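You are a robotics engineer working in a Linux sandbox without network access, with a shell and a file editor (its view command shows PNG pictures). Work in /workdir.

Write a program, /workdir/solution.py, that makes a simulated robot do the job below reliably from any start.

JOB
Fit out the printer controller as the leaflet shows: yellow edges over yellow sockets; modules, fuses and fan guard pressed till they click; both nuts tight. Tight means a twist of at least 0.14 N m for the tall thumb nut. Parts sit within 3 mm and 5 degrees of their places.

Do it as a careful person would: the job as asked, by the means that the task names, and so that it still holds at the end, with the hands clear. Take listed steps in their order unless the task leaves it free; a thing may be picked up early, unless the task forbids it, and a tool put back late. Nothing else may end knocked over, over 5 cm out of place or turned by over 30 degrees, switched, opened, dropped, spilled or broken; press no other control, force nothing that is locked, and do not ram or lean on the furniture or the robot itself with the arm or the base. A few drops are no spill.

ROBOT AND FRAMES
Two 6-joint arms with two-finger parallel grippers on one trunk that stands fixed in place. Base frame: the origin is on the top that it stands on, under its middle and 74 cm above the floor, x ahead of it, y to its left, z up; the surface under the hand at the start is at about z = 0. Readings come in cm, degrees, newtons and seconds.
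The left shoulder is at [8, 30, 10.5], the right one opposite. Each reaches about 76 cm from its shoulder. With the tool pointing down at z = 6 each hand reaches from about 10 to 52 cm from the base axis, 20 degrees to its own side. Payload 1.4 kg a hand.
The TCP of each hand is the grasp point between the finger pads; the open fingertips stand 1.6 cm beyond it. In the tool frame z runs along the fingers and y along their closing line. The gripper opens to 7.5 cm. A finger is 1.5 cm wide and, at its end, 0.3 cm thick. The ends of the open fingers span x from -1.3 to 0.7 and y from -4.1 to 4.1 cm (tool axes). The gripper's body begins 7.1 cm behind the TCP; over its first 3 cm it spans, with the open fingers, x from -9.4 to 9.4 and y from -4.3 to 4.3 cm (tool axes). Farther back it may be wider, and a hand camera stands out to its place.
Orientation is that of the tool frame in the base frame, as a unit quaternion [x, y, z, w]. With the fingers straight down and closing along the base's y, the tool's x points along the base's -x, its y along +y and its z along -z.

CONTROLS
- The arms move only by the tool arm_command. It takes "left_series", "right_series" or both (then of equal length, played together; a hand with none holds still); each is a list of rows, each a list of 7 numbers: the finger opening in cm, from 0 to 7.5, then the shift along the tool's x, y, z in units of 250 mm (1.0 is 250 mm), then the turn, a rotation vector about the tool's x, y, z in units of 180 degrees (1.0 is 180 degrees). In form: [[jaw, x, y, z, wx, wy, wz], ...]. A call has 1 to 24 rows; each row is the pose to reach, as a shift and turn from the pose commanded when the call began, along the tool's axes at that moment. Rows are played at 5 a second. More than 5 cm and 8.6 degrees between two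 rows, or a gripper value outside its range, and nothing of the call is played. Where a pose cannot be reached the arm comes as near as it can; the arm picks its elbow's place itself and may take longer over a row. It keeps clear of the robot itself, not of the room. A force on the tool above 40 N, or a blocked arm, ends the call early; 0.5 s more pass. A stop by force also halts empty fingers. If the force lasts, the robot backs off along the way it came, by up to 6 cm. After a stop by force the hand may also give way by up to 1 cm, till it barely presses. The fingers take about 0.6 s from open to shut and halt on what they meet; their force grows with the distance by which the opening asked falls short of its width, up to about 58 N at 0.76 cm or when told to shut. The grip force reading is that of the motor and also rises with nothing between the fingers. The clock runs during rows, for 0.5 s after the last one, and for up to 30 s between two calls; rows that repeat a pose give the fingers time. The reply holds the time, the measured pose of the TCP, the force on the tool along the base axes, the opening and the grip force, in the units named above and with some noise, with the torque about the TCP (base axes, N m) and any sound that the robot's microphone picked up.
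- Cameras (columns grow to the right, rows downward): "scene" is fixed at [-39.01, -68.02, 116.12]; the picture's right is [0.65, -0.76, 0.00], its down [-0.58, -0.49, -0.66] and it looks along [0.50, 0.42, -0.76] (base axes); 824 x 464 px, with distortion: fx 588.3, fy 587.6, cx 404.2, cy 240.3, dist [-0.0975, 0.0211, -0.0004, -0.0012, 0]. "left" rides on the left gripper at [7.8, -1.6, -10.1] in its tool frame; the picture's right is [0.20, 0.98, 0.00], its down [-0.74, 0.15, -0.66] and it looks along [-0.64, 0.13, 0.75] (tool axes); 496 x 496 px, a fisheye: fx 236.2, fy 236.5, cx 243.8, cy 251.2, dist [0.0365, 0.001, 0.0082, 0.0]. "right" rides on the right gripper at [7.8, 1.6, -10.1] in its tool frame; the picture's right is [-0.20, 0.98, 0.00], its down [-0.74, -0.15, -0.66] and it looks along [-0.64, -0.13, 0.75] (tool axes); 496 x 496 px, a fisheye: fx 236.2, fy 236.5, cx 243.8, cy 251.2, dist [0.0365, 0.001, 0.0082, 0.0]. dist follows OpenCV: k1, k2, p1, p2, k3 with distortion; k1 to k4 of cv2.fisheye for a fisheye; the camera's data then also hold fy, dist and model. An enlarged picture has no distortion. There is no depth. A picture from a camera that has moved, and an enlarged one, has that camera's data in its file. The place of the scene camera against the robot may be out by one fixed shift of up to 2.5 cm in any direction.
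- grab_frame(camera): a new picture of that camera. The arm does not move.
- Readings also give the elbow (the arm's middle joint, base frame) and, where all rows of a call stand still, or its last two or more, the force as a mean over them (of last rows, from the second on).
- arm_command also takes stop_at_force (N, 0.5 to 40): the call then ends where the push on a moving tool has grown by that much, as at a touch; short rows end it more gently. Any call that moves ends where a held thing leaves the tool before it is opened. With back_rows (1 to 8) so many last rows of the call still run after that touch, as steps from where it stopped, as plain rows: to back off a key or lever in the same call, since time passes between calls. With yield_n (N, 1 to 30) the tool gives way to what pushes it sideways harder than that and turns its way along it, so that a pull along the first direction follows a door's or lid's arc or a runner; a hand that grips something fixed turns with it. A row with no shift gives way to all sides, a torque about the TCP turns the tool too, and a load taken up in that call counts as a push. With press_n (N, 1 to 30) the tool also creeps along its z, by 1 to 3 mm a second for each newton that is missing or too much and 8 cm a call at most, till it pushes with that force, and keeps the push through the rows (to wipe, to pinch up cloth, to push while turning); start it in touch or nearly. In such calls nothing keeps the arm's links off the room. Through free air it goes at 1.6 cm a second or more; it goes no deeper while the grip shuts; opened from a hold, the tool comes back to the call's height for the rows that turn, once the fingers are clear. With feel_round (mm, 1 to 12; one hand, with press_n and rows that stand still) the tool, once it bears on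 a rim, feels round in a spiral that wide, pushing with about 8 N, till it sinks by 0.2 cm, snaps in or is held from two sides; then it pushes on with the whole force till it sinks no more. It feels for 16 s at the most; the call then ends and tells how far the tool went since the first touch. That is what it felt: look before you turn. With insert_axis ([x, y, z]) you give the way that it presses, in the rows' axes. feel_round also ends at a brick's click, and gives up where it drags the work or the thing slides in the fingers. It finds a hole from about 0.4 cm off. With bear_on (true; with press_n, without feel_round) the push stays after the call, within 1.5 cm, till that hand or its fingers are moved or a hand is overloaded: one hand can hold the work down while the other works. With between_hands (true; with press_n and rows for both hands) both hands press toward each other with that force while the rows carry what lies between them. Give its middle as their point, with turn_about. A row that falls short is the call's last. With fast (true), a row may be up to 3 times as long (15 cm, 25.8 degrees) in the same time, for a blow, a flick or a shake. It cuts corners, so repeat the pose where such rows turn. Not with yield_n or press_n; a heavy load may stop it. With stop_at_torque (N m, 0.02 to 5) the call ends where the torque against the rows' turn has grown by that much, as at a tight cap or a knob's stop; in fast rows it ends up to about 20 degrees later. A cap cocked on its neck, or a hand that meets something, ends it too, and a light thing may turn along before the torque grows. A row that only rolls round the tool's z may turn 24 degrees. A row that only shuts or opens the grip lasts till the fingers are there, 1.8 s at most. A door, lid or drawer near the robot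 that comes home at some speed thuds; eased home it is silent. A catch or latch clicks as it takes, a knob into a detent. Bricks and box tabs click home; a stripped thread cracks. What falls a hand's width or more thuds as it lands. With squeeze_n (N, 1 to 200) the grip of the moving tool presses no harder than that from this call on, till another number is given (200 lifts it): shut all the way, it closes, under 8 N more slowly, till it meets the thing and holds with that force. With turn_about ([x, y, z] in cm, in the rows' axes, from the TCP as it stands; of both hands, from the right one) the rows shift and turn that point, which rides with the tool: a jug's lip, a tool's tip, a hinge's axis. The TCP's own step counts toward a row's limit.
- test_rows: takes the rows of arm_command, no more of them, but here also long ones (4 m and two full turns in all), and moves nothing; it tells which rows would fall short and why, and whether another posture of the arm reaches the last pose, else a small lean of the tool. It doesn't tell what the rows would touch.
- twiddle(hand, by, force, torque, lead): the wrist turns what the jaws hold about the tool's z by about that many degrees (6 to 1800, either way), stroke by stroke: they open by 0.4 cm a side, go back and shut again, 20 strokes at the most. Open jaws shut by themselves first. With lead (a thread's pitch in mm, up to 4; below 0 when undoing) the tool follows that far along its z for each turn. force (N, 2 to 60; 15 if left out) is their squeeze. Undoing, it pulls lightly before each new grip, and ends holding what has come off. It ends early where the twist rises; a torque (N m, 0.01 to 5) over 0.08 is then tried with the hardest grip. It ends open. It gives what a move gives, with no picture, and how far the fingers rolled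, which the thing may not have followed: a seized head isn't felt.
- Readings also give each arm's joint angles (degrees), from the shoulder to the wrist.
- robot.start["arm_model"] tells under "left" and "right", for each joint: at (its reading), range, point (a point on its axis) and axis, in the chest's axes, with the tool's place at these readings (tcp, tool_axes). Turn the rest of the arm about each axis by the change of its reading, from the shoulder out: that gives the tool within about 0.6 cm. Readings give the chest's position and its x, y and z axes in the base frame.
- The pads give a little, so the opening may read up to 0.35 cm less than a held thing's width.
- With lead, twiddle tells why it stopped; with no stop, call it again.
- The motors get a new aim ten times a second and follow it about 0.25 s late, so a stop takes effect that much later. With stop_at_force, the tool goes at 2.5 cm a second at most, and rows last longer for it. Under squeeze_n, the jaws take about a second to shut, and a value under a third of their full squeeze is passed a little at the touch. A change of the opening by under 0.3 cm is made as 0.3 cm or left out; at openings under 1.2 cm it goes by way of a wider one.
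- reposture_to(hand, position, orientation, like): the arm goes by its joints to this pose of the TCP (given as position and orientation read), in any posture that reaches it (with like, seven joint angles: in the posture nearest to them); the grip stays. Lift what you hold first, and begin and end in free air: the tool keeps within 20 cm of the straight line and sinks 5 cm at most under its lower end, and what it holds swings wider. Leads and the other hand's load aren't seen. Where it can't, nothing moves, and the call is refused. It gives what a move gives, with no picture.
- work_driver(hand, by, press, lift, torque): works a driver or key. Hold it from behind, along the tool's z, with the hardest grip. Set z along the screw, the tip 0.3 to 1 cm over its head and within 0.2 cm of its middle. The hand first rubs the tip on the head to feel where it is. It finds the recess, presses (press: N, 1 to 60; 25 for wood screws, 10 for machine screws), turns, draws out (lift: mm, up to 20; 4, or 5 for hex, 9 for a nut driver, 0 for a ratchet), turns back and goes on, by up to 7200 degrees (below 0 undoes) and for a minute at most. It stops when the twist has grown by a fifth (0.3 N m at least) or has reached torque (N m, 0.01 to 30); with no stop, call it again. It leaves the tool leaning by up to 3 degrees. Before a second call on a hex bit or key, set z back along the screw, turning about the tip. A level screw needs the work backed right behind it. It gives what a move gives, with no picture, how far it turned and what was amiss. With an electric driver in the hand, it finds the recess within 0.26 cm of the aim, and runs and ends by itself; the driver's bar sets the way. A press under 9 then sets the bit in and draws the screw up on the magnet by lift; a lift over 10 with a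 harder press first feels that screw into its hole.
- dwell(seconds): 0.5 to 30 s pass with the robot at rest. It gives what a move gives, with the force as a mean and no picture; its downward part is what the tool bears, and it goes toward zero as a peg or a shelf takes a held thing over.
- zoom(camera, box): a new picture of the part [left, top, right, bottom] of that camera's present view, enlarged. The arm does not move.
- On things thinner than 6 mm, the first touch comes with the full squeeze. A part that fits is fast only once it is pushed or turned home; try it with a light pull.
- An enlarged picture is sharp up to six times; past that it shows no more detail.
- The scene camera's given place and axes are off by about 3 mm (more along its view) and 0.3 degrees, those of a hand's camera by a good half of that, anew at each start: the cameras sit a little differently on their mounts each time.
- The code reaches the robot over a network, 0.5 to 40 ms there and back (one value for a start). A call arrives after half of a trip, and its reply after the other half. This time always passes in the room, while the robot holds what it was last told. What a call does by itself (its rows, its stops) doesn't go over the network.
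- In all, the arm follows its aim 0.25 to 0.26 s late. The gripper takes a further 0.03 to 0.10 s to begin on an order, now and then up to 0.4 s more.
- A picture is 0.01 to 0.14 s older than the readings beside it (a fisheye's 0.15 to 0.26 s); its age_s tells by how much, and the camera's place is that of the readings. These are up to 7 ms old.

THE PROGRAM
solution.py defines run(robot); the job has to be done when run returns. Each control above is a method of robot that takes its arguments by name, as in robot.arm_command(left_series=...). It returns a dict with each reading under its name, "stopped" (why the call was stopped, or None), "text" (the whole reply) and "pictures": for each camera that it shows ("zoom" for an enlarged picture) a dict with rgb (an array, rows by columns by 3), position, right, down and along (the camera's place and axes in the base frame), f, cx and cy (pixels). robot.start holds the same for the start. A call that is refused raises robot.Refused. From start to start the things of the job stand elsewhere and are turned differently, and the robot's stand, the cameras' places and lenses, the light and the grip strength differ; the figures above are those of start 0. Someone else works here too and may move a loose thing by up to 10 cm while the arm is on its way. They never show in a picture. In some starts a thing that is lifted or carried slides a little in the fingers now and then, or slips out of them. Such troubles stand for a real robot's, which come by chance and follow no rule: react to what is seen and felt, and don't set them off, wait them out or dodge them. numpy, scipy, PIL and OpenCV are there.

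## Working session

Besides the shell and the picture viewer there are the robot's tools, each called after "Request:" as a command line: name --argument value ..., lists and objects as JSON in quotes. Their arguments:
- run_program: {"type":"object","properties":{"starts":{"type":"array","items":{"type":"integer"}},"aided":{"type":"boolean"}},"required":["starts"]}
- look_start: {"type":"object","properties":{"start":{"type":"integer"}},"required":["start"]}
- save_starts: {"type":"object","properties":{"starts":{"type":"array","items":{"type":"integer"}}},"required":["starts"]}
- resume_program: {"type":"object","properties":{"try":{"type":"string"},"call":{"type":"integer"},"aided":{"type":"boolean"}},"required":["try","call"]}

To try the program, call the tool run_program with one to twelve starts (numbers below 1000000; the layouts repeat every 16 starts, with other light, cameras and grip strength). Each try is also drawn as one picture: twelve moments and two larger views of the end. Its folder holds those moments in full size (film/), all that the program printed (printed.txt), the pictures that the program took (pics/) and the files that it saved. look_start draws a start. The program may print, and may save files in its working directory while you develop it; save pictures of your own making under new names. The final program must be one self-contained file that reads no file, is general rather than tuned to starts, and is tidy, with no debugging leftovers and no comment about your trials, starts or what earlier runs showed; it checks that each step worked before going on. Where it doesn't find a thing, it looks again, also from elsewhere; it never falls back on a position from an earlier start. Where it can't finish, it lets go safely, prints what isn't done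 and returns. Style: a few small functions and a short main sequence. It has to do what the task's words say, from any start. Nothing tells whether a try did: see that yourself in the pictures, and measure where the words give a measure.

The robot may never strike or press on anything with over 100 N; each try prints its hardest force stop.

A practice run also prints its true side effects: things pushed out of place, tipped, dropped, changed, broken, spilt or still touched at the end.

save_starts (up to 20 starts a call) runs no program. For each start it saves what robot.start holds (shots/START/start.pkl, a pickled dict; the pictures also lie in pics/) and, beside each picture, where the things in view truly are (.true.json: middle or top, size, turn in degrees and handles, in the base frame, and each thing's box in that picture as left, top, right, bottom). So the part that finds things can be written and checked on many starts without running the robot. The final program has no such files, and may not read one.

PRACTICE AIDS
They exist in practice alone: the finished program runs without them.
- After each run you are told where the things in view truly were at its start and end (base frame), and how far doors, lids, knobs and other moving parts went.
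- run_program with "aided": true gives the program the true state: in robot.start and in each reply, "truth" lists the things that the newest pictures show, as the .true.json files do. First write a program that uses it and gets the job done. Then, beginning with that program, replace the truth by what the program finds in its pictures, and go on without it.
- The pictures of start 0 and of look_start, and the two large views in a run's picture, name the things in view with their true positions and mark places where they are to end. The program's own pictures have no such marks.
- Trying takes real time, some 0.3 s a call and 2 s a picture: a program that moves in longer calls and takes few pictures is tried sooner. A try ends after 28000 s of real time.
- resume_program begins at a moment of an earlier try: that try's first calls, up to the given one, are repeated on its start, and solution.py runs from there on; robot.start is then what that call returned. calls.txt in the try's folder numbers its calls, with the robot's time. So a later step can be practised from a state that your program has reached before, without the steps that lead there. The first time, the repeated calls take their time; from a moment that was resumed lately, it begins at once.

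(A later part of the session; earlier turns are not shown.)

```bash
cd /workdir; cat src/i_bench* src/j_survey*
```

```text
# ---------------------------------------------------------------- the bench, and getting about over it

CRUISE = 7.5  # the height that clears all parts


class Bench:
    """Both arms and all that is known about the room."""

    def __init__(self, robot):
        self.arms = [Arm(robot, side) for side in ("left", "right")]
        self.arms[0].other, self.arms[1].other = self.arms[::-1]
        self.chart, self.random = Chart(), np.random.default_rng(0)
        self.board, self.leaflet, self.fitted, self.notes = None, None, [], []

    def note(self, point, kind):
        """Remembers what lies at a point: a kind of part, or None."""
        self.forget(point)
        self.notes.append((point, kind))

    def forget(self, point):
        self.notes = [note for note in self.notes if length(note[0][:2] - point[:2]) > 2.2]

    def nearest(self, point):
        return min(self.arms, key=lambda arm: length(arm.chain.points[0] - point))

    def fixtures(self, floor=0.0, visiting=None):
        """Solids to keep clear of. The far end of the bench is open only about a point that is to be visited."""
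        solids = [box(0, 0, 400, 400, -10, floor, "wood"), rod(0, 0, 11, 0, 8, "dark"), box(-7, 0, 20, 9, 0, 90, "dark"),
                  box(90, 0, 40, 400, 0, 90, "grey")]
        lane = (0, 0) if visiting is None or visiting[0] < FAR - 14 else self.chart.lane(visiting[1])
        solids += [box(FAR + 20, y, 40, 200, 0, 22, "grey") for y in np.add(lane, (-100, 100))]
        if self.lid_top():
            solids += placed(self.board, [box(0, 0, 6, 21, 0, self.lid_top() - 1.5, "light"), box(0, 0, 6, 6, 0, self.lid_top(), "teal")])
        if self.leaflet is None:
            return solids + [box(FAR + 15, 0, 40, 400, 0, 12, "grey")]
        return solids + placed(self.leaflet, [(*[np.array([(0, y, 0), (19.5, y, 0), (13.5, y, 26.7)])[::-1] for y in (-21.2, 21.2)], "light")])

    def gaps(self, arm, postures, solids, opening=None):
        """For each posture, how far the arm stays from the solids. Its upper arm may be low."""
        centres, radii = arm.spheres(np.asarray(postures), opening)
        return (Shape(solids, 99).clearance(centres) - radii)[..., 3:].min(-1)

    def own_room(self, arm, postures):
        """How far the hand stays from its own base and upper arm."""
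        centres, radii = arm.spheres(np.asarray(postures))
        own = np.concatenate([centres[..., :5, :], np.broadcast_to(arm.limbs[0][1], centres[..., :1, :].shape)], -2)
        return (length(centres[..., 19:, None, :] - own[..., None, :, :]) - radii[19:, None]).min((-1, -2)) - 6

    def folded(self, arm, postures):
        return self.own_room(arm, postures) < 0

    def route(self, arm, start, goal, visiting=None):
        """Corners of a clear way between two postures, or None."""
        solids = self.fixtures(CRUISE - 1.5, visiting) + arm.other.solids()
        margin = min(1.5, self.gaps(arm, [start, goal], solids).min() - 0.3)

        def clear(corners):
            postures = np.concatenate([np.linspace(a, b, int(abs(a - b).max() / 4) + 2) for a, b in itertools.pairwise(corners)])
            return (self.gaps(arm, postures, solids).min() > margin and arm.chain.slack(postures).min() > 0
                    and not self.folded(arm, postures[1:-1]).any())

        ways = [[start, goal]]
        for wander in np.linspace(0.1, 1.5, 120):
            lift = wander * (self.random.normal(size=6) * (12, 10, 10, 18, 18, 8) - (0, 25, 0, 15, 0, 0))
            shares = np.sort(self.random.uniform(-0.2, 1.2, self.random.integers(1, 3))).clip(0, 1)
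            ways.append([start, *(start + share * (goal - start) + lift for share in shares), goal])
        return next(filter(clear, ways), None)

    def raised(self, arm, tools, opening=None):
        """Poses lifted till the fingers and their load clear all parts; far ones are also drawn in, to stay in reach."""
        centres, radii = arm.spheres(arm.motors, opening)
        lowest = moved(tools, moved(inverse(arm.tool), centres[radii == 0]))[..., 2].min(-1)
        lift, outward = np.maximum(self.cruise(tools[..., :3, 3]) - lowest, 0), (tools[..., :3, 3] - arm.chain.points[0]) * (1, 1, 0)
        return pose(lift[..., None] * (Z - unit(outward) * np.clip(length(outward) / 12 - 2.8, 0, 0.8)[..., None])) @ tools

    def cruise(self, points):
        near_lid = self.lid_top() > 0 and length(points[..., :2] - self.board[:2, 3]) < 16
        return np.where(near_lid, self.lid_top() + 1.5, CRUISE)

    def lid_top(self):
        return LID_REST + 6.4 if any(kind is LID for kind, _ in self.fitted) else 0

    def travel(self, arm, tool):
        """Goes to a pose: straight up from among the parts, over them by a clear way, and straight down."""
        start, end = self.raised(arm, arm.tool), self.raised(arm, tool)
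        first, last = arm.line(arm.tool, start) or [arm.motors], arm.line(end, tool)
        way = last and self.route(arm, first[-1], arm.solve(end), max(start[:3, 3], end[:3, 3], key=lambda point: point[0]))
        if not way:
            raise NoWay("no clear way")
        arm.play(arm.steps([arm.motors, *first, *way, *last]))

    def park(self, arm):
        """Draws an arm back to its own side, out of the other's way."""
        x, y, _ = arm.chain.points[0]
        tool = pose((x + 21, 1.33 * y, 22)) @ turn(Z, 25 * np.sign(y)) @ turn(Y, 140)
        if apart(arm.tool, tool)[0] > 3:
            self.travel(arm, tool)

    def make_room(self, arm, tool):
        """Parks the other arm if it is near the way to a pose."""
        postures = np.linspace(arm.motors, arm.solve(self.raised(arm, tool)), 8)
        if not self.gaps(arm, postures, arm.other.solids()).min() > 7:
            self.park(arm.other)

    def viewpoints(self, arm, points, distances, slant=0.45, count=4000):
        """Reachable poses of the tool that each have one of the points in clear view."""
        points = np.reshape(points, (-1, 3))[self.random.integers(len(np.reshape(points, (-1, 3))), size=count)]
        backs = unit(self.random.normal(size=(count, 3)) * (slant, slant, 0) + Z)
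        eyes = points + backs * self.random.uniform(*distances, (count, 1))
        tools = frame_along(-backs, self.random.normal(size=(count, 3)), eyes) @ turn(X, -26) @ inverse(arm.mount)
        tools = tools[arm.slack(tools) > 5]
        postures = arm.solve(tools)
        solids = self.fixtures(CRUISE) + arm.other.solids()
        return tools[:600][(self.gaps(arm, postures[:600], solids) > 1.5) & ~self.folded(arm, postures[:600])]

    def effort(self, arm, tools):
        """About how many seconds it takes to get to poses."""
        return length((arm.solve(tools) - arm.motors) * (1.2, 1, 1, 1, 1, 1)) / 40

    def go_to_best(self, arm, tools, costs):
        for tool in tools[np.argsort(costs)[:4]]:
            with contextlib.suppress(NoWay):
                return self.travel(arm, tool)
        raise NoWay("nowhere to look from")
# ---------------------------------------------------------------- getting to know the bench

JOINT_PLAY, OFFSET_SPREAD = (0.12, 0.12, 0.12, 0.2, 0.2, 0.2), (0.45, 0.55, 0.3, 3, 1.5, 2.5)  # degrees


def board_shape(bench):
    """The board with all that has been fitted to it."""
    return board_with(tuple(bench.fitted))


@functools.cache
def board_with(steps):
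    solids = [solid for kind, place in steps for solid in placed(pose(place), kind.shape.solids)]
    return Shape(BOARD.solids + solids, 0.15)


def calibrate(bench, arm, sighting, focus):
    """Takes a sighting of the board in, and finds the board's pose and the arms' errors that explain all so far."""
    seen = inverse(arm.tool) @ sighting.frame @ pose(focus)
    play = to_twist(inverse(arm.tool @ seen) @ arm.tool_at(arm.motors + np.diag(JOINT_PLAY)) @ seen)
    noise = np.linalg.cholesky(play.T @ play + np.diag(np.repeat([0.05, 0.003], 3) ** 2))
    arm.sightings.append((arm.motors, seen, pose(focus), np.linalg.inv(noise)))

    def misses(values):
        bench.board, result = pose((*values[:2], 0)) @ turn(Z, values[2]), []
        for each, errors in zip(bench.arms, values[3:].reshape(2, 9)):
            each.offsets, each.shift = errors[:6], errors[6:]
            result += [each.offsets / OFFSET_SPREAD, (each.tool_at(each.chain.rest) - each.chain.rest_tool)[:3, 3] / 0.22]
            if each.sightings:
                motors, sights, foci, weights = map(np.array, zip(*each.sightings))
                result += list((weights @ to_twist(inverse(bench.board @ foci) @ each.tool_at(motors) @ sights)[..., None])[..., 0])
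        return np.concatenate(result)

    board = sighting.frame if bench.board is None else bench.board
    start = np.r_[board[:2, 3], swing(Z, X, board[:3, 0]), np.ravel([(*each.offsets, *each.shift) for each in bench.arms])]
    misses(least_squares(misses, start + 1e-3, loss="soft_l1", f_scale=2, xtol=1e-4).x)


def sweep(bench, until=lambda: False):
    """Takes wide pictures, each from where it shows the most that is still unseen, till the chart is whole."""
    chart = bench.chart
    points, unseen = chart.points[::12, ::12], lambda: (chart.quality[::12, ::12] < 1) & ~chart.ignored[::12, ::12]
    for arm in bench.arms:
        bench.park(arm.other)
        distance, rival = (length(points[..., :2] - each.chain.points[0, :2]) for each in (arm, arm.other))
        own = (distance < rival + 8) & (distance > 9) & (distance < 66)
        for _ in range(6):
            wanted = points[own & unseen()]
            if until() or len(wanted) < 12:
                break
            tools = bench.viewpoints(arm, wanted, (26, 44))
            cameras = tools @ arm.mount
            local = unit(moved(inverse(cameras), wanted))
            shown = (local[..., 2] > 0.58) & (local[..., 1] < 0.4 * abs(local[..., 0]) - 0.2)
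            gains = (shown & (sight_quality(cameras[:, None, :3, 3], wanted) > 1.1)).sum(1)
            if gains.max(initial=0) < 8:
                break
            bench.go_to_best(arm, tools, -gains / (6 + bench.effort(arm, tools)))
            chart.add(bench_view(bench, arm))


def bench_view(bench, arm):
    """A wide picture, less what the leaflet and the hands' loads hide."""
    view = arm.wide_view()
    if bench.leaflet is not None:
        view.blockers.append((LEAFLET, bench.leaflet))
    view.blockers += [(each.load.shape, each.part) for each in bench.arms if each.load]
    return view


def rough_board(bench):
    """The middle of the greenest patch of the chart, if that can be the circuit board."""
    green = disc_sum(bench.chart.colours["board"] & (bench.chart.points[..., 0] < FAR - 5), 8)
    return bench.chart.points[green > 0.97 * green.max()].mean(0) if green.max() > 30 else None


def sight_board(bench, arm, centre):
    view = arm.close_view(centre, 16)
    guesses = pose((*centre[:2], 0)) @ turns(36) if bench.board is None else [bench.board]
    seen = track(view, BOARD, guesses, 7, leeway=(3, 8), tries=4)
    starts = [seen.frame @ nudge for nudge in (np.eye(4), pose(0.5 * Y), pose(-0.5 * Y))]
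    seen = max((fit(view, BOARD, start, 0.3, (1, 4)) for start in starts), key=lambda sighting: sighting.weight)
    if seen.share > 0.4:
        calibrate(bench, arm, seen, (0, 0, PCB_TOP))
    return seen.share > 0.4


def study_board(bench, arm, centre, views=4):
    """Looks at the board in postures that differ as much as may be."""
    bench.park(arm.other)
    postures, good = [], 0
    while good < views and len(postures) < 3 * views:
        centre = centre if bench.board is None else bench.board[:3, 3]
        tools = bench.viewpoints(arm, centre, (22, 36))
        novelty = np.min([length(arm.solve(tools) - earlier) for earlier in postures] + [np.full(len(tools), 90)], 0)
        bench.go_to_best(arm, tools, bench.effort(arm, tools) - novelty / 18)
        postures.append(arm.motors)
        good += sight_board(bench, arm, centre)
    if good < 2:
        raise Setback("the board can't be made out")


def find_leaflet(bench):
    """It stands somewhere behind the board."""
    centre = moved(bench.board, (25, 0, 10))
    arm = bench.nearest(centre)
    bench.park(arm.other)
    for _ in range(4):
        eyes = (20, centre[1], 38) + bench.random.normal(size=(3000, 3)) * (5, 10, 4)
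        tools = frame_along(centre - eyes, bench.random.normal(size=(3000, 3)), eyes) @ turn(X, -28) @ inverse(arm.mount)
        tools = tools[(arm.slack(tools) > 5) & (length(eyes - centre) > 42)]
        tools = tools[bench.gaps(arm, arm.solve(tools), bench.fixtures(CRUISE) + arm.other.solids()) > 2]
        bench.go_to_best(arm, tools, bench.effort(arm, tools))
        view = arm.close_view(centre, 40)
        guesses = pose(centre - LEAFLET.centre * (1, 0, 0) - centre[2] * Z) @ turn(Z, np.arange(-12, 13, 4))
        seen = fit(view, LEAFLET, track(view, LEAFLET, guesses, 16, leeway=(8, 10), tries=3).frame, 1.5, (8, 10))
        if seen.share > 0.35 and abs(seen.frame[2, 3]) < 2 and angle_between(seen.frame[:3, 2], Z) < 8:
            bench.leaflet = pose((*seen.frame[:2, 3], 0)) @ turn(Z, swing(Z, Y, seen.frame[:3, 1]))
            return


def chart_anew(bench):
    bench.chart, bench.notes = Chart(), []
    bench.chart.mark(bench.board, bench.leaflet)
    sweep(bench)


def first_look(bench, pictures):
    for arm in bench.arms:
        bench.chart.add(arm.view(pictures[arm.side]))
        arm.find_fingers()


def get_bearings(bench):
    if rough_board(bench) is None:
        sweep(bench, lambda: rough_board(bench) is not None)
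    centre = rough_board(bench)
    if centre is None:
        raise Setback("the board isn't to be seen")
    for arm in (bench.nearest(centre), bench.nearest(centre).other):
        study_board(bench, arm, centre)
    find_leaflet(bench)
    chart_anew(bench)
```

```bash
cd /workdir; cat src/d_vision* src/h_chart*
```

```text
# ---------------------------------------------------------------- finding a shape in a picture

CELLS, FINER = 28, 3  # a template's width in cells, and the pixels across a cell
OVERRUN = 0.8  # how much less an outer edge counts where the shape's own colour goes on beyond it


class View:
    """A picture, the pose of its camera and the shapes that are known to be in the way."""

    def __init__(self, picture, gain, camera, blockers=()):
        self.rgb = (picture["rgb"] * (gain / 255)).astype(np.float32)
        self.focal, self.middle, self.fisheye = picture["f"], np.array([picture["cx"], picture["cy"]]), picture.get("dist")
        self.camera, self.blockers, self.blurs = camera, list(blockers), {}

    @property
    def eye(self):
        return self.camera[:3, 3]

    def pixels(self, points):
        return self.project(moved(inverse(self.camera), points))

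    def project(self, local):
        if self.fisheye is None:
            return self.middle + self.focal * local[..., :2] / np.maximum(local[..., 2:], 1e-3)
        angle = np.arctan2(length(local[..., :2]), local[..., 2]).clip(0, 1.6)[..., None]
        return self.middle + self.focal * unit(local[..., :2]) * angle * np.polyval([*self.fisheye[::-1], 1], angle ** 2)

    def shows(self, points, margin=3):
        """Which points are in the picture and not hidden by a blocker."""
        pixels, flat = self.pixels(points), points.reshape(-1, 3)
        shown = ((pixels > margin) & (pixels < np.array(self.rgb.shape[1::-1]) - 1 - margin)).all(-1)
        for shape, frame in self.blockers:
            rays = (flat - self.eye) @ frame[:3, :3]
            shown &= (shape.cast(moved(inverse(frame), self.eye), rays)[0] > 1).reshape(shown.shape)
        return shown

    def sample(self, pixels, step):
        """The colours at pixels that lie about a step apart."""
        level = max(0, round(2 * np.log2(max(step, 1))))
        if level not in self.blurs:
            self.blurs[level] = cv2.GaussianBlur(self.rgb, (0, 0), 0.6 * 2 ** (level / 2))
        return cv2.remap(self.blurs[level], pixels.astype(np.float32), None, cv2.INTER_LINEAR, borderMode=cv2.BORDER_REPLICATE)

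    def facing(self, point):
        """Axes that look from the camera straight at a point."""
        return frame_along(point - self.eye, self.camera[:3, 0])


def grid(count, step):
    """A square of points about the origin of the xy plane."""
    line = (np.arange(count) - (count - 1) / 2) * step
    return np.stack([*np.meshgrid(line, line), np.zeros((count, count))], -1)


def pooled(image):
    return cv2.resize(image, None, fx=1 / FINER, fy=1 / FINER, interpolation=cv2.INTER_AREA).reshape(
        len(image) // FINER, len(image) // FINER, -1)


def evidence(rgb):
    """For each colour, the log odds that a pixel shows it rather than some background."""
    alike = likeness(rgb, RANGES)
    odds = np.log((alike + 0.03) / ((alike * BACKGROUND).max(-1, keepdims=True) + 0.03))
    return odds * (np.array(COLOURS) != "hole")


def patch(view, frame, cell, cells, colours):
    """Evidence of colours and of edge directions in a square that faces the camera."""
    points = moved(frame, grid(cells * FINER, cell / FINER))
    rgb = view.sample(view.pixels(points), cell / FINER * view.focal / length(frame[:3, 3] - view.eye))
    across, down = (cv2.Sobel(rgb ** 0.75, -1, *order) / 8 for order in ((1, 0), (0, 1)))
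    edges = np.dstack([(across ** 2 - down ** 2).sum(2), 2 * (across * down).sum(2)])
    edges = cv2.GaussianBlur(edges / (length(edges)[..., None] + 0.02 ** 2), (0, 0), 0.6 * FINER)
    shown = view.shows(moved(frame, grid(cells, cell)))
    return pooled(np.dstack([evidence(rgb)[..., colours], edges])) * shown[..., None]


def open_edges(shape, eye, among):
    """Those of some edge points that the shape doesn't hide itself."""
    rays = shape.points[among] - eye
    return among[(1 - shape.cast(eye, rays)[0]) * length(rays) < 0.012]


def template(shape, frame, distance, cell):
    """What patch() should show of a shape that has this pose in the patch's frame."""
    eye, back = np.array([0, 0, -distance]), inverse(frame)
    hit = shape.cast(moved(back, eye), (grid(CELLS * 2, cell / 2) - eye).reshape(-1, 3) @ frame[:3, :3])[1]
    cover = (hit[:, None] == np.unique(shape.colours)).reshape(CELLS, 2, CELLS, 2, -1).mean((1, 3))
    shown = open_edges(shape, moved(back, eye), shape.facing_edges(moved(back, eye)))
    start, end = (moved(frame, shape.points[shown] + share * shape.tangents[shown]) - eye for share in (0, 0.01))
    start, end = (points[:, :2] / points[:, 2:] * distance / cell + CELLS / 2 for points in (start, end))
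    inside = ((start > 0) & (start < CELLS)).all(1)
    direction = (end - start)[inside] @ (1, 1j)
    edges = np.zeros((CELLS, CELLS), complex)
    np.add.at(edges, tuple(start[inside].astype(int).T[::-1]), -(direction / (abs(direction) + 1e-9)) ** 2)
    edges *= 6 / np.maximum(abs(edges), 1)
    return np.dstack([cover, edges.real, edges.imag]).astype(np.float32)


def best_shifts(view, shape, templates, frame, cell, spread):
    """For each template its best score, and where in the frame's plane it lies then."""
    side = 2 * int(np.ceil(spread / cell)) + 1
    features = patch(view, frame, cell, CELLS + side - 1, np.unique(shape.colours))
    windows = np.lib.stride_tricks.sliding_window_view(features, templates.shape[1:])
    scores = templates.reshape(len(templates), -1) @ windows.reshape(side ** 2, -1).T
    return scores.max(1), grid(side, cell).reshape(-1, 3)[scores.argmax(1)]


class Outline:
    """The edge points of a shape that a view should show, with the colours on either side of each."""

    def __init__(self, view, shape, frame, most=700):
        eye = moved(inverse(frame), view.eye)
        among = shape.facing_edges(eye)
        among = among[view.shows(moved(frame, shape.points[among]), 5)]
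        self.thinning = len(among) // (2 * most) + 1
        among = open_edges(shape, eye, among[:: self.thinning])
        self.view, self.points, self.tangents = view, shape.points[among], shape.tangents[among]
        rays = self.points - eye
        aside = unit(np.cross(self.tangents, rays)) * length(rays)[:, None] * 1.5 / view.focal
        sides = shape.cast(eye, np.concatenate([rays - aside, rays + aside]))[1].reshape(2, -1)
        self.ranges = RANGES[np.where(sides == NOTHING, sides[::-1], sides)][:, :, None, None]
        self.bare = (sides == NOTHING)[..., None]

    def match(self, frame, reach, pivot):
        """For each point: its slopes, how many pixels off its edge shows, what weight that has, and how clear it is."""
        pixels = self.view.pixels(moved(frame, self.points))
        tangents = unit(self.view.pixels(moved(frame, self.points + 0.01 * self.tangents)) - pixels)
        normals, step = tangents[:, ::-1] * (1, -1), max(0.75, reach / 5)
        offsets = np.arange(-int(2 * reach / step) - 2, int(2 * reach / step) + 3) * step
        line = pixels[:, None] + offsets[:, None] * normals[:, None]
        one, other = (self.view.sample(line + side * max(step, 1) * tangents[:, None], step) for side in (-1, 1))
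        rgb = (one + other) / 2
        across = length(np.gradient(rgb ** 0.75, axis=1)) * max(1, 1 / step)
        crossing = across > length(one ** 0.75 - other ** 0.75)
        peak = (across >= np.roll(across, 1, 1)) & (across > np.roll(across, -1, 1)) & (abs(offsets) < offsets[-2])
        alike = np.array([np.roll(likeness(rgb, ranges)[..., 0], shift, 1) for ranges, shift in zip(self.ranges, (2, -2))])
        strength = peak * crossing * np.where(self.bare, 1, 0.25 + 0.75 * alike).prod(0) * across ** 2 / (across ** 2 + 0.018 ** 2)
        weights = strength * (1 - OVERRUN * self.bare * alike).prod(0) * np.exp(-0.5 * (offsets / reach) ** 2)
        rows, best = np.arange(len(pixels)), weights.argmax(1).clip(1, len(offsets) - 2)
        low, top, high = (across[rows, best + k] for k in (-1, 0, 1))
        found = offsets[best] + step * np.clip(0.5 * (low - high) / np.minimum(low - 2 * top + high, -1e-9), -0.5, 0.5)
        return self.slopes(frame, normals, pivot), found, weights[rows, best] ** 2 / (weights.sum(1) + 0.03), strength[rows, best]

    def slopes(self, frame, normals, pivot):
        """How many pixels each edge moves for a shift of the shape and for a turn about the pivot."""
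        local = inverse(self.view.camera) @ frame
        points = moved(local, self.points)
        pull = np.column_stack([normals, -(normals * points[:, :2]).sum(1) / points[:, 2]]) @ local[:3, :3]
        pull *= self.view.focal / points[:, 2:]
        return np.hstack([pull, np.cross(self.points - pivot, pull)])


@dataclass
class Sighting:
    frame: np.ndarray
    share: float = 0.0  # of the edge points that should show, how many were found
    count: int = 0

    @property
    def weight(self):
        return (self.share - 0.12) * self.count


def weightiest(sightings):
    return max(sightings, key=lambda sighting: sighting.weight)


def fit(view, shape, start, reach, leeway=(0.5, 10), also=()):
    """Draws a shape's edges onto those of a picture, and of any further ones, from about reach cm away. What they leave
    open stays within about the leeway (cm, degrees) of the start."""
    frame, stiffness = start, 1 / np.repeat([leeway[0], np.radians(leeway[1])], 3) ** 2
    first = max(2.0, reach * view.focal / length(moved(start, shape.centre) - view.eye))
    for count, reach in enumerate([*np.geomspace(first, 1.5, 7), 1.5]):
        if count % 3 == 0:
            outlines = [outline for each in (view, *also) if len((outline := Outline(each, shape, frame)).points) >= 12]
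            if not outlines:
                return Sighting(start)
            pivot = pose(outlines[0].points.mean(0))
        slopes, found, weights, strength = map(np.concatenate, zip(*(outline.match(frame, reach, pivot[:3, 3]) for outline in outlines)))
        home, change = to_twist(inverse(frame @ pivot) @ start @ pivot), np.zeros(6)
        for _ in range(5):
            weighted = slopes.T * (weights / (0.16 * reach ** 2 + (found - slopes @ change) ** 2))
            change = np.linalg.solve(weighted @ slopes + np.diag(stiffness), weighted @ found + stiffness * home)
        frame = frame @ pivot @ from_twist(change) @ inverse(pivot)
    return Sighting(frame, np.mean(strength * np.exp(-0.5 * (found - slopes @ change) ** 2)), len(found) * outlines[0].thinning)


def colour_odds(view, shape, frame):
    """For each of a shape's colours, the evidence at the points of a grid where it should show."""
    centre = moved(frame, shape.centre)
    points = moved(pose(centre) @ view.facing(centre), grid(36, shape.radius / 18))
    hit = shape.cast(moved(inverse(frame), view.eye), (points - view.eye).reshape(-1, 3) @ frame[:3, :3])[1]
    odds = evidence(view.sample(view.pixels(points), 2)).reshape(len(hit), -1)
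    hit[~view.shows(points).ravel()] = NOTHING
    return [odds[hit == colour, colour] for colour in np.unique(shape.colours)]


def colour_match(view, shape, frame):
    return sum(map(np.sum, colour_odds(view, shape, frame))) / 3000


def merit(view, shape, sighting):
    """A sighting's share of edges, less where one of the shape's colours fails to show."""
    return sighting.share + 0.1 * min([0.5] + [odds.mean() for odds in colour_odds(view, shape, sighting.frame) if len(odds) > 12])


def ranked(view, shape, sightings, oddness):
    """The sightings by how much of the picture they explain, the best first. Oddness gives the degrees by which a pose
    is otherwise than expected."""
    most = max(sighting.count for sighting in sightings) + 1
    return sorted(sightings, key=lambda s: oddness(s.frame) / 300 - s.weight / most - colour_match(view, shape, s.frame))


def track(view, shape, guesses, spread, focus=None, radius=None, leeway=(0.5, 10), tries=1):
    """Finds a shape within spread cm of one of some poses, judged by what lies within radius of its focus."""
    focus, cell = shape.centre if focus is None else focus, 2 * (radius or shape.radius) / CELLS
    centre = moved(guesses[0], focus)
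    frame = pose(centre) @ view.facing(centre)
    templates = np.array([template(shape, inverse(frame) @ guess, length(centre - view.eye), cell) for guess in guesses])
    scores, shifts = best_shifts(view, shape, templates, frame, cell, spread)
    starts = [pose(frame[:3, :3] @ shifts[k]) @ guesses[k] for k in np.argsort(-scores)[:tries]]
    return weightiest(fit(view, shape, start, cell, leeway) for start in starts)


def attitudes(count):
    """Turns that show a thing from evenly spread sides."""
    heights, angles = np.linspace(-1, 1, 2 * count + 1)[1::2], np.arange(count) * np.pi * (3 - np.sqrt(5))
    sides = np.column_stack([np.sqrt(1 - heights ** 2) * np.cos(angles), np.sqrt(1 - heights ** 2) * np.sin(angles), heights])
    return inverse(frame_along(sides, X + 0.01 * Y))


@functools.cache
def all_round(shape):
    frames = attitudes(140) @ pose(-shape.centre)
    return frames, np.array([template(shape, frame, 16, 2 * shape.radius / CELLS) for frame in frames])


def search(view, shape, centre, symmetries, spread=0.6, lying=False, tries=7):
    """Finds a shape near a point, however it is turned; if it is lying, only in ways in which it can."""
    frames, templates = all_round(shape)
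    cell, found, starts = 2 * shape.radius / CELLS, [], []
    for spin in range(0, 360, 15):
        frame = pose(centre) @ view.facing(centre) @ turn(Z, spin)
        among = lying * shape.tilt(frame @ frames) < 35
        scores, shifts = best_shifts(view, shape, templates[among], frame, cell, spread)
        found += zip(scores, frame @ pose(shifts) @ frames[among])
    for _, start in sorted(found, key=lambda entry: -entry[0])[:400]:
        start = shape.laid_level(start) if lying and len(starts) % 3 < 2 else start
        if len(starts) < tries and all(apart(start @ symmetries, other)[1].min() > 22 for other in starts):
            starts.append(start)
    oddness = shape.tilt if lying else lambda frame: 0
    rough = ranked(view, shape, [fit(view, shape, start, 1.3 * cell, (1, 15)) for start in starts], oddness)
    nudges = [turn(axis, 9, shape.centre) for axis in (X, -X, Y, -Y, Z, -Z)] + [turn(Z, 180)]
    starts = [sighting.frame for sighting in rough[:3]] + [rough[0].frame @ nudge for nudge in nudges]
    level = [track(view, shape, [shape.laid_level(rough[0].frame)], 1.0)] if lying else []
    return ranked(view, shape, rough[:1] + level + [fit(view, shape, start, cell, (1, 15)) for start in starts], oddness)[0]
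# ---------------------------------------------------------------- a chart of the bench top

CHART_CELL, CHART_COARSE = 0.25, 4
FAR = 51.5  # where tall things may begin
CHANNELS = ("blue", "red", "green", "yellow", "teal", "dull")


def disc(radius):
    return (length(grid(2 * int(radius / CHART_CELL) + 1, CHART_CELL)) <= radius).astype(np.uint8)


def disc_sum(image, radius):
    """The square cm of something within a radius of each cell."""
    return cv2.filter2D(image.astype(np.float32), -1, disc(radius) * CHART_CELL ** 2)


def opened(mask, radius):
    """A mask without what is too narrow for a disc."""
    return cv2.morphologyEx(mask.astype(np.uint8), cv2.MORPH_OPEN, disc(radius)) > 0


def sight_quality(eye, points):
    """Above 1 where a camera is near and steep enough over points to show small parts."""
    rays = eye - points
    return 90 * rays[..., 2] ** 2 / length(rays) ** 3


class Chart:
    """The bench as seen from above, pieced together from wide pictures."""

    def __init__(self):
        x, y = np.meshgrid(np.arange(1, 65, CHART_CELL), np.arange(-74, 74, CHART_CELL), indexing="ij")
        self.points = np.dstack([x, y, np.full(x.shape, 0.6)])
        self.rgb, self.quality = np.full(self.points.shape, MAT, np.float32), np.zeros(x.shape)
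        self.ignored, self.plate, self.tray = np.zeros((3, *x.shape), bool)

    def within(self, frame, *sizes):
        return (abs(moved(inverse(frame), self.points)[..., :2]) < np.divide(sizes, 2)).all(-1)

    def mark(self, board, leaflet):
        """Notes where the fixed things are."""
        self.plate, self.tray = self.within(board, 17, 25), self.within(board, 11, 16)
        self.ignored = self.within(board, 12.4, 17.4) | self.within(board, 3, 21.2) | self.near(np.zeros(3), 7)
        for side in (1, -1):
            self.ignored |= self.within(pose((6, 30 * side, 0)), 9, 22)
        if leaflet is not None:
            self.ignored |= self.within(leaflet @ pose(14 * X), 29, 43.5)
        self.forget_colours()

    def add(self, view):
        coarse = self.points[::CHART_COARSE, ::CHART_COARSE]
        shown = view.shows(coarse) & (angle_between(coarse - view.eye, view.camera[:3, 2]) < 57)
        shown = np.kron(cv2.erode(shown.astype(np.uint8), np.ones((3, 3))), np.ones((CHART_COARSE,) * 2))
        quality = sight_quality(view.eye, self.points) * shown
        newer = quality > np.clip(0.8 * self.quality, 0.4, 1.5)
        self.rgb[newer], self.quality[newer] = view.sample(view.pixels(self.points), 1)[newer], quality[newer]
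        self.forget_colours()

    def near(self, point, radius):
        return length(self.points[..., :2] - point[:2]) < radius

    def clear(self, point, radius):
        self.rgb[self.near(point, radius)] = MAT
        self.forget_colours()

    def forget_colours(self):
        self.__dict__.pop("colours", None)

    def colours(self):
        """Masks of the cells that show each colour and of those that show anything but bare ground; the ground's level."""
        alike = dict(zip(COLOURS, np.moveaxis(likeness(self.rgb, RANGES), -1, 0)))
        pink = opened(disc_sum(alike["pink"] > 0.3, 1) > 1.5, 2).astype(np.uint8)
        if pink.any():
            cv2.fillConvexPoly(pink, cv2.boxPoints(cv2.minAreaRect(cv2.findNonZero(pink))).round().astype(int), 1)
        pad = disc_sum(pink, 1.1) > 0.01
        alike["red"] = np.maximum(alike["red"], alike["pink"] * ~pad)
        ground = np.max([alike["mat"], alike["wood"], alike["pink"] * pad], 0)
        alike["dull"] = np.max([alike[name] for name in ("dark", "grey", "light")], 0)
        found = {name: (alike[name] > 0.4) & (alike[name] > ground) & ~self.ignored for name in (*CHANNELS, "board")}
        bright = np.any([found[name] for name in CHANNELS[:-1]], 0)
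        found["dull"] = opened(found["dull"] & ~bright & ~self.plate, 0.4)
        found["thing"] = bright | opened((ground < 0.15) & ~self.ignored & ~self.plate, 0.4)
        bulky = opened((disc_sum(found["thing"], 1.5) > 2.5) | (self.quality == 0) & ~self.ignored, 3)
        found["tall"] = bulky & (self.points[..., 0] > FAR) & (disc_sum(found["teal"], 14) < 4)
        return found | {"pad": pad, "level": np.maximum(0.4 * self.plate, 0.6 * (disc_sum(pink, 0.4) > 0.01))}

    def peaks(self, image, blur, least):
        """A mask of the peaks of a blurred image."""
        image = cv2.GaussianBlur(image.astype(np.float32), (0, 0), blur / CHART_CELL)
        return (image >= cv2.dilate(image, np.ones((13, 13)))) & (image > least)

    def spots(self, kind):
        """Points where something of a kind may lie, the likeliest first."""
        shown, (telling, size) = self.colours, next(iter(kind.looks.items()))
        crowding = (disc_sum(shown["thing"], 5) - disc_sum(shown["thing"], 3.2)) / 46 * (kind is not LID)
        cells = self.peaks(shown["thing"], 0.8, 0.2) & (crowding < 0.4)
        for name in kind.looks.keys() - {"dull"}:
            cells |= self.peaks(shown[name], 0.45 * np.sqrt(kind.looks[name] + 0.3), 0.06)
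        misfits = {name: (np.sqrt(abs(disc_sum(shown[name], 2.5))) - np.sqrt(kind.looks.get(name, 0))) ** 2 for name in CHANNELS}
        misfits["dull"] = np.where(self.plate, np.minimum(misfits["dull"], 0.6), misfits["dull"] / (1 if telling == "dull" else 3))
        misfit = sum(misfits.values()) + crowding * (8 if telling == "dull" else 2) + (length(self.points - 25 * X) / 55) ** 4
        cells &= (misfit < 6.5) & (abs(self.points[..., 1]) < 72) & (disc_sum(shown["tall"], 2) < 0.1)
        return self.points[cells][np.argsort(misfit[cells])]

    def at(self, image, points):
        cells = np.round((points[..., :2] - self.points[0, 0, :2]) / CHART_CELL).astype(int).clip(0, np.array(image.shape) - 1)
        return image[cells[..., 0], cells[..., 1]]

    def lane(self, y):
        """How far the far end of the bench is free of tall things, to either side of a y."""
        ys = self.points[0, :, 1]
        shut = np.r_[ys[0], ys[(self.colours["tall"] & (self.points[..., 0] < 63)).any(0)], ys[-1]]
        return np.array([shut[shut <= y].max(initial=ys[0]), shut[shut >= y].min(initial=ys[-1])])

    def room(self):
        """How far each cell is from all but open ground."""
        taken = self.colours["thing"] | self.colours["pad"] | self.ignored | self.plate | (self.quality == 0)
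        return cv2.distanceTransform((~taken).astype(np.uint8), cv2.DIST_L2, 5) * CHART_CELL

    def ground(self, point, radius):
        """The height of the highest thing that a part may rest on about a point."""
        return np.maximum(self.colours["level"], 6.5 * self.tray)[self.near(point, radius)].max(initial=0)

    def heights(self, but, radius):
        """How high what lies in each cell may be, but for what is within a radius of a point."""
        things = self.colours["thing"] & ~self.near(but, radius)
        large = opened(disc_sum(things, 1) > 1.5, 3.2)
        return np.max([1.7 * things, 3.4 * large, 6.3 * (large & self.colours["teal"])], 0)
```

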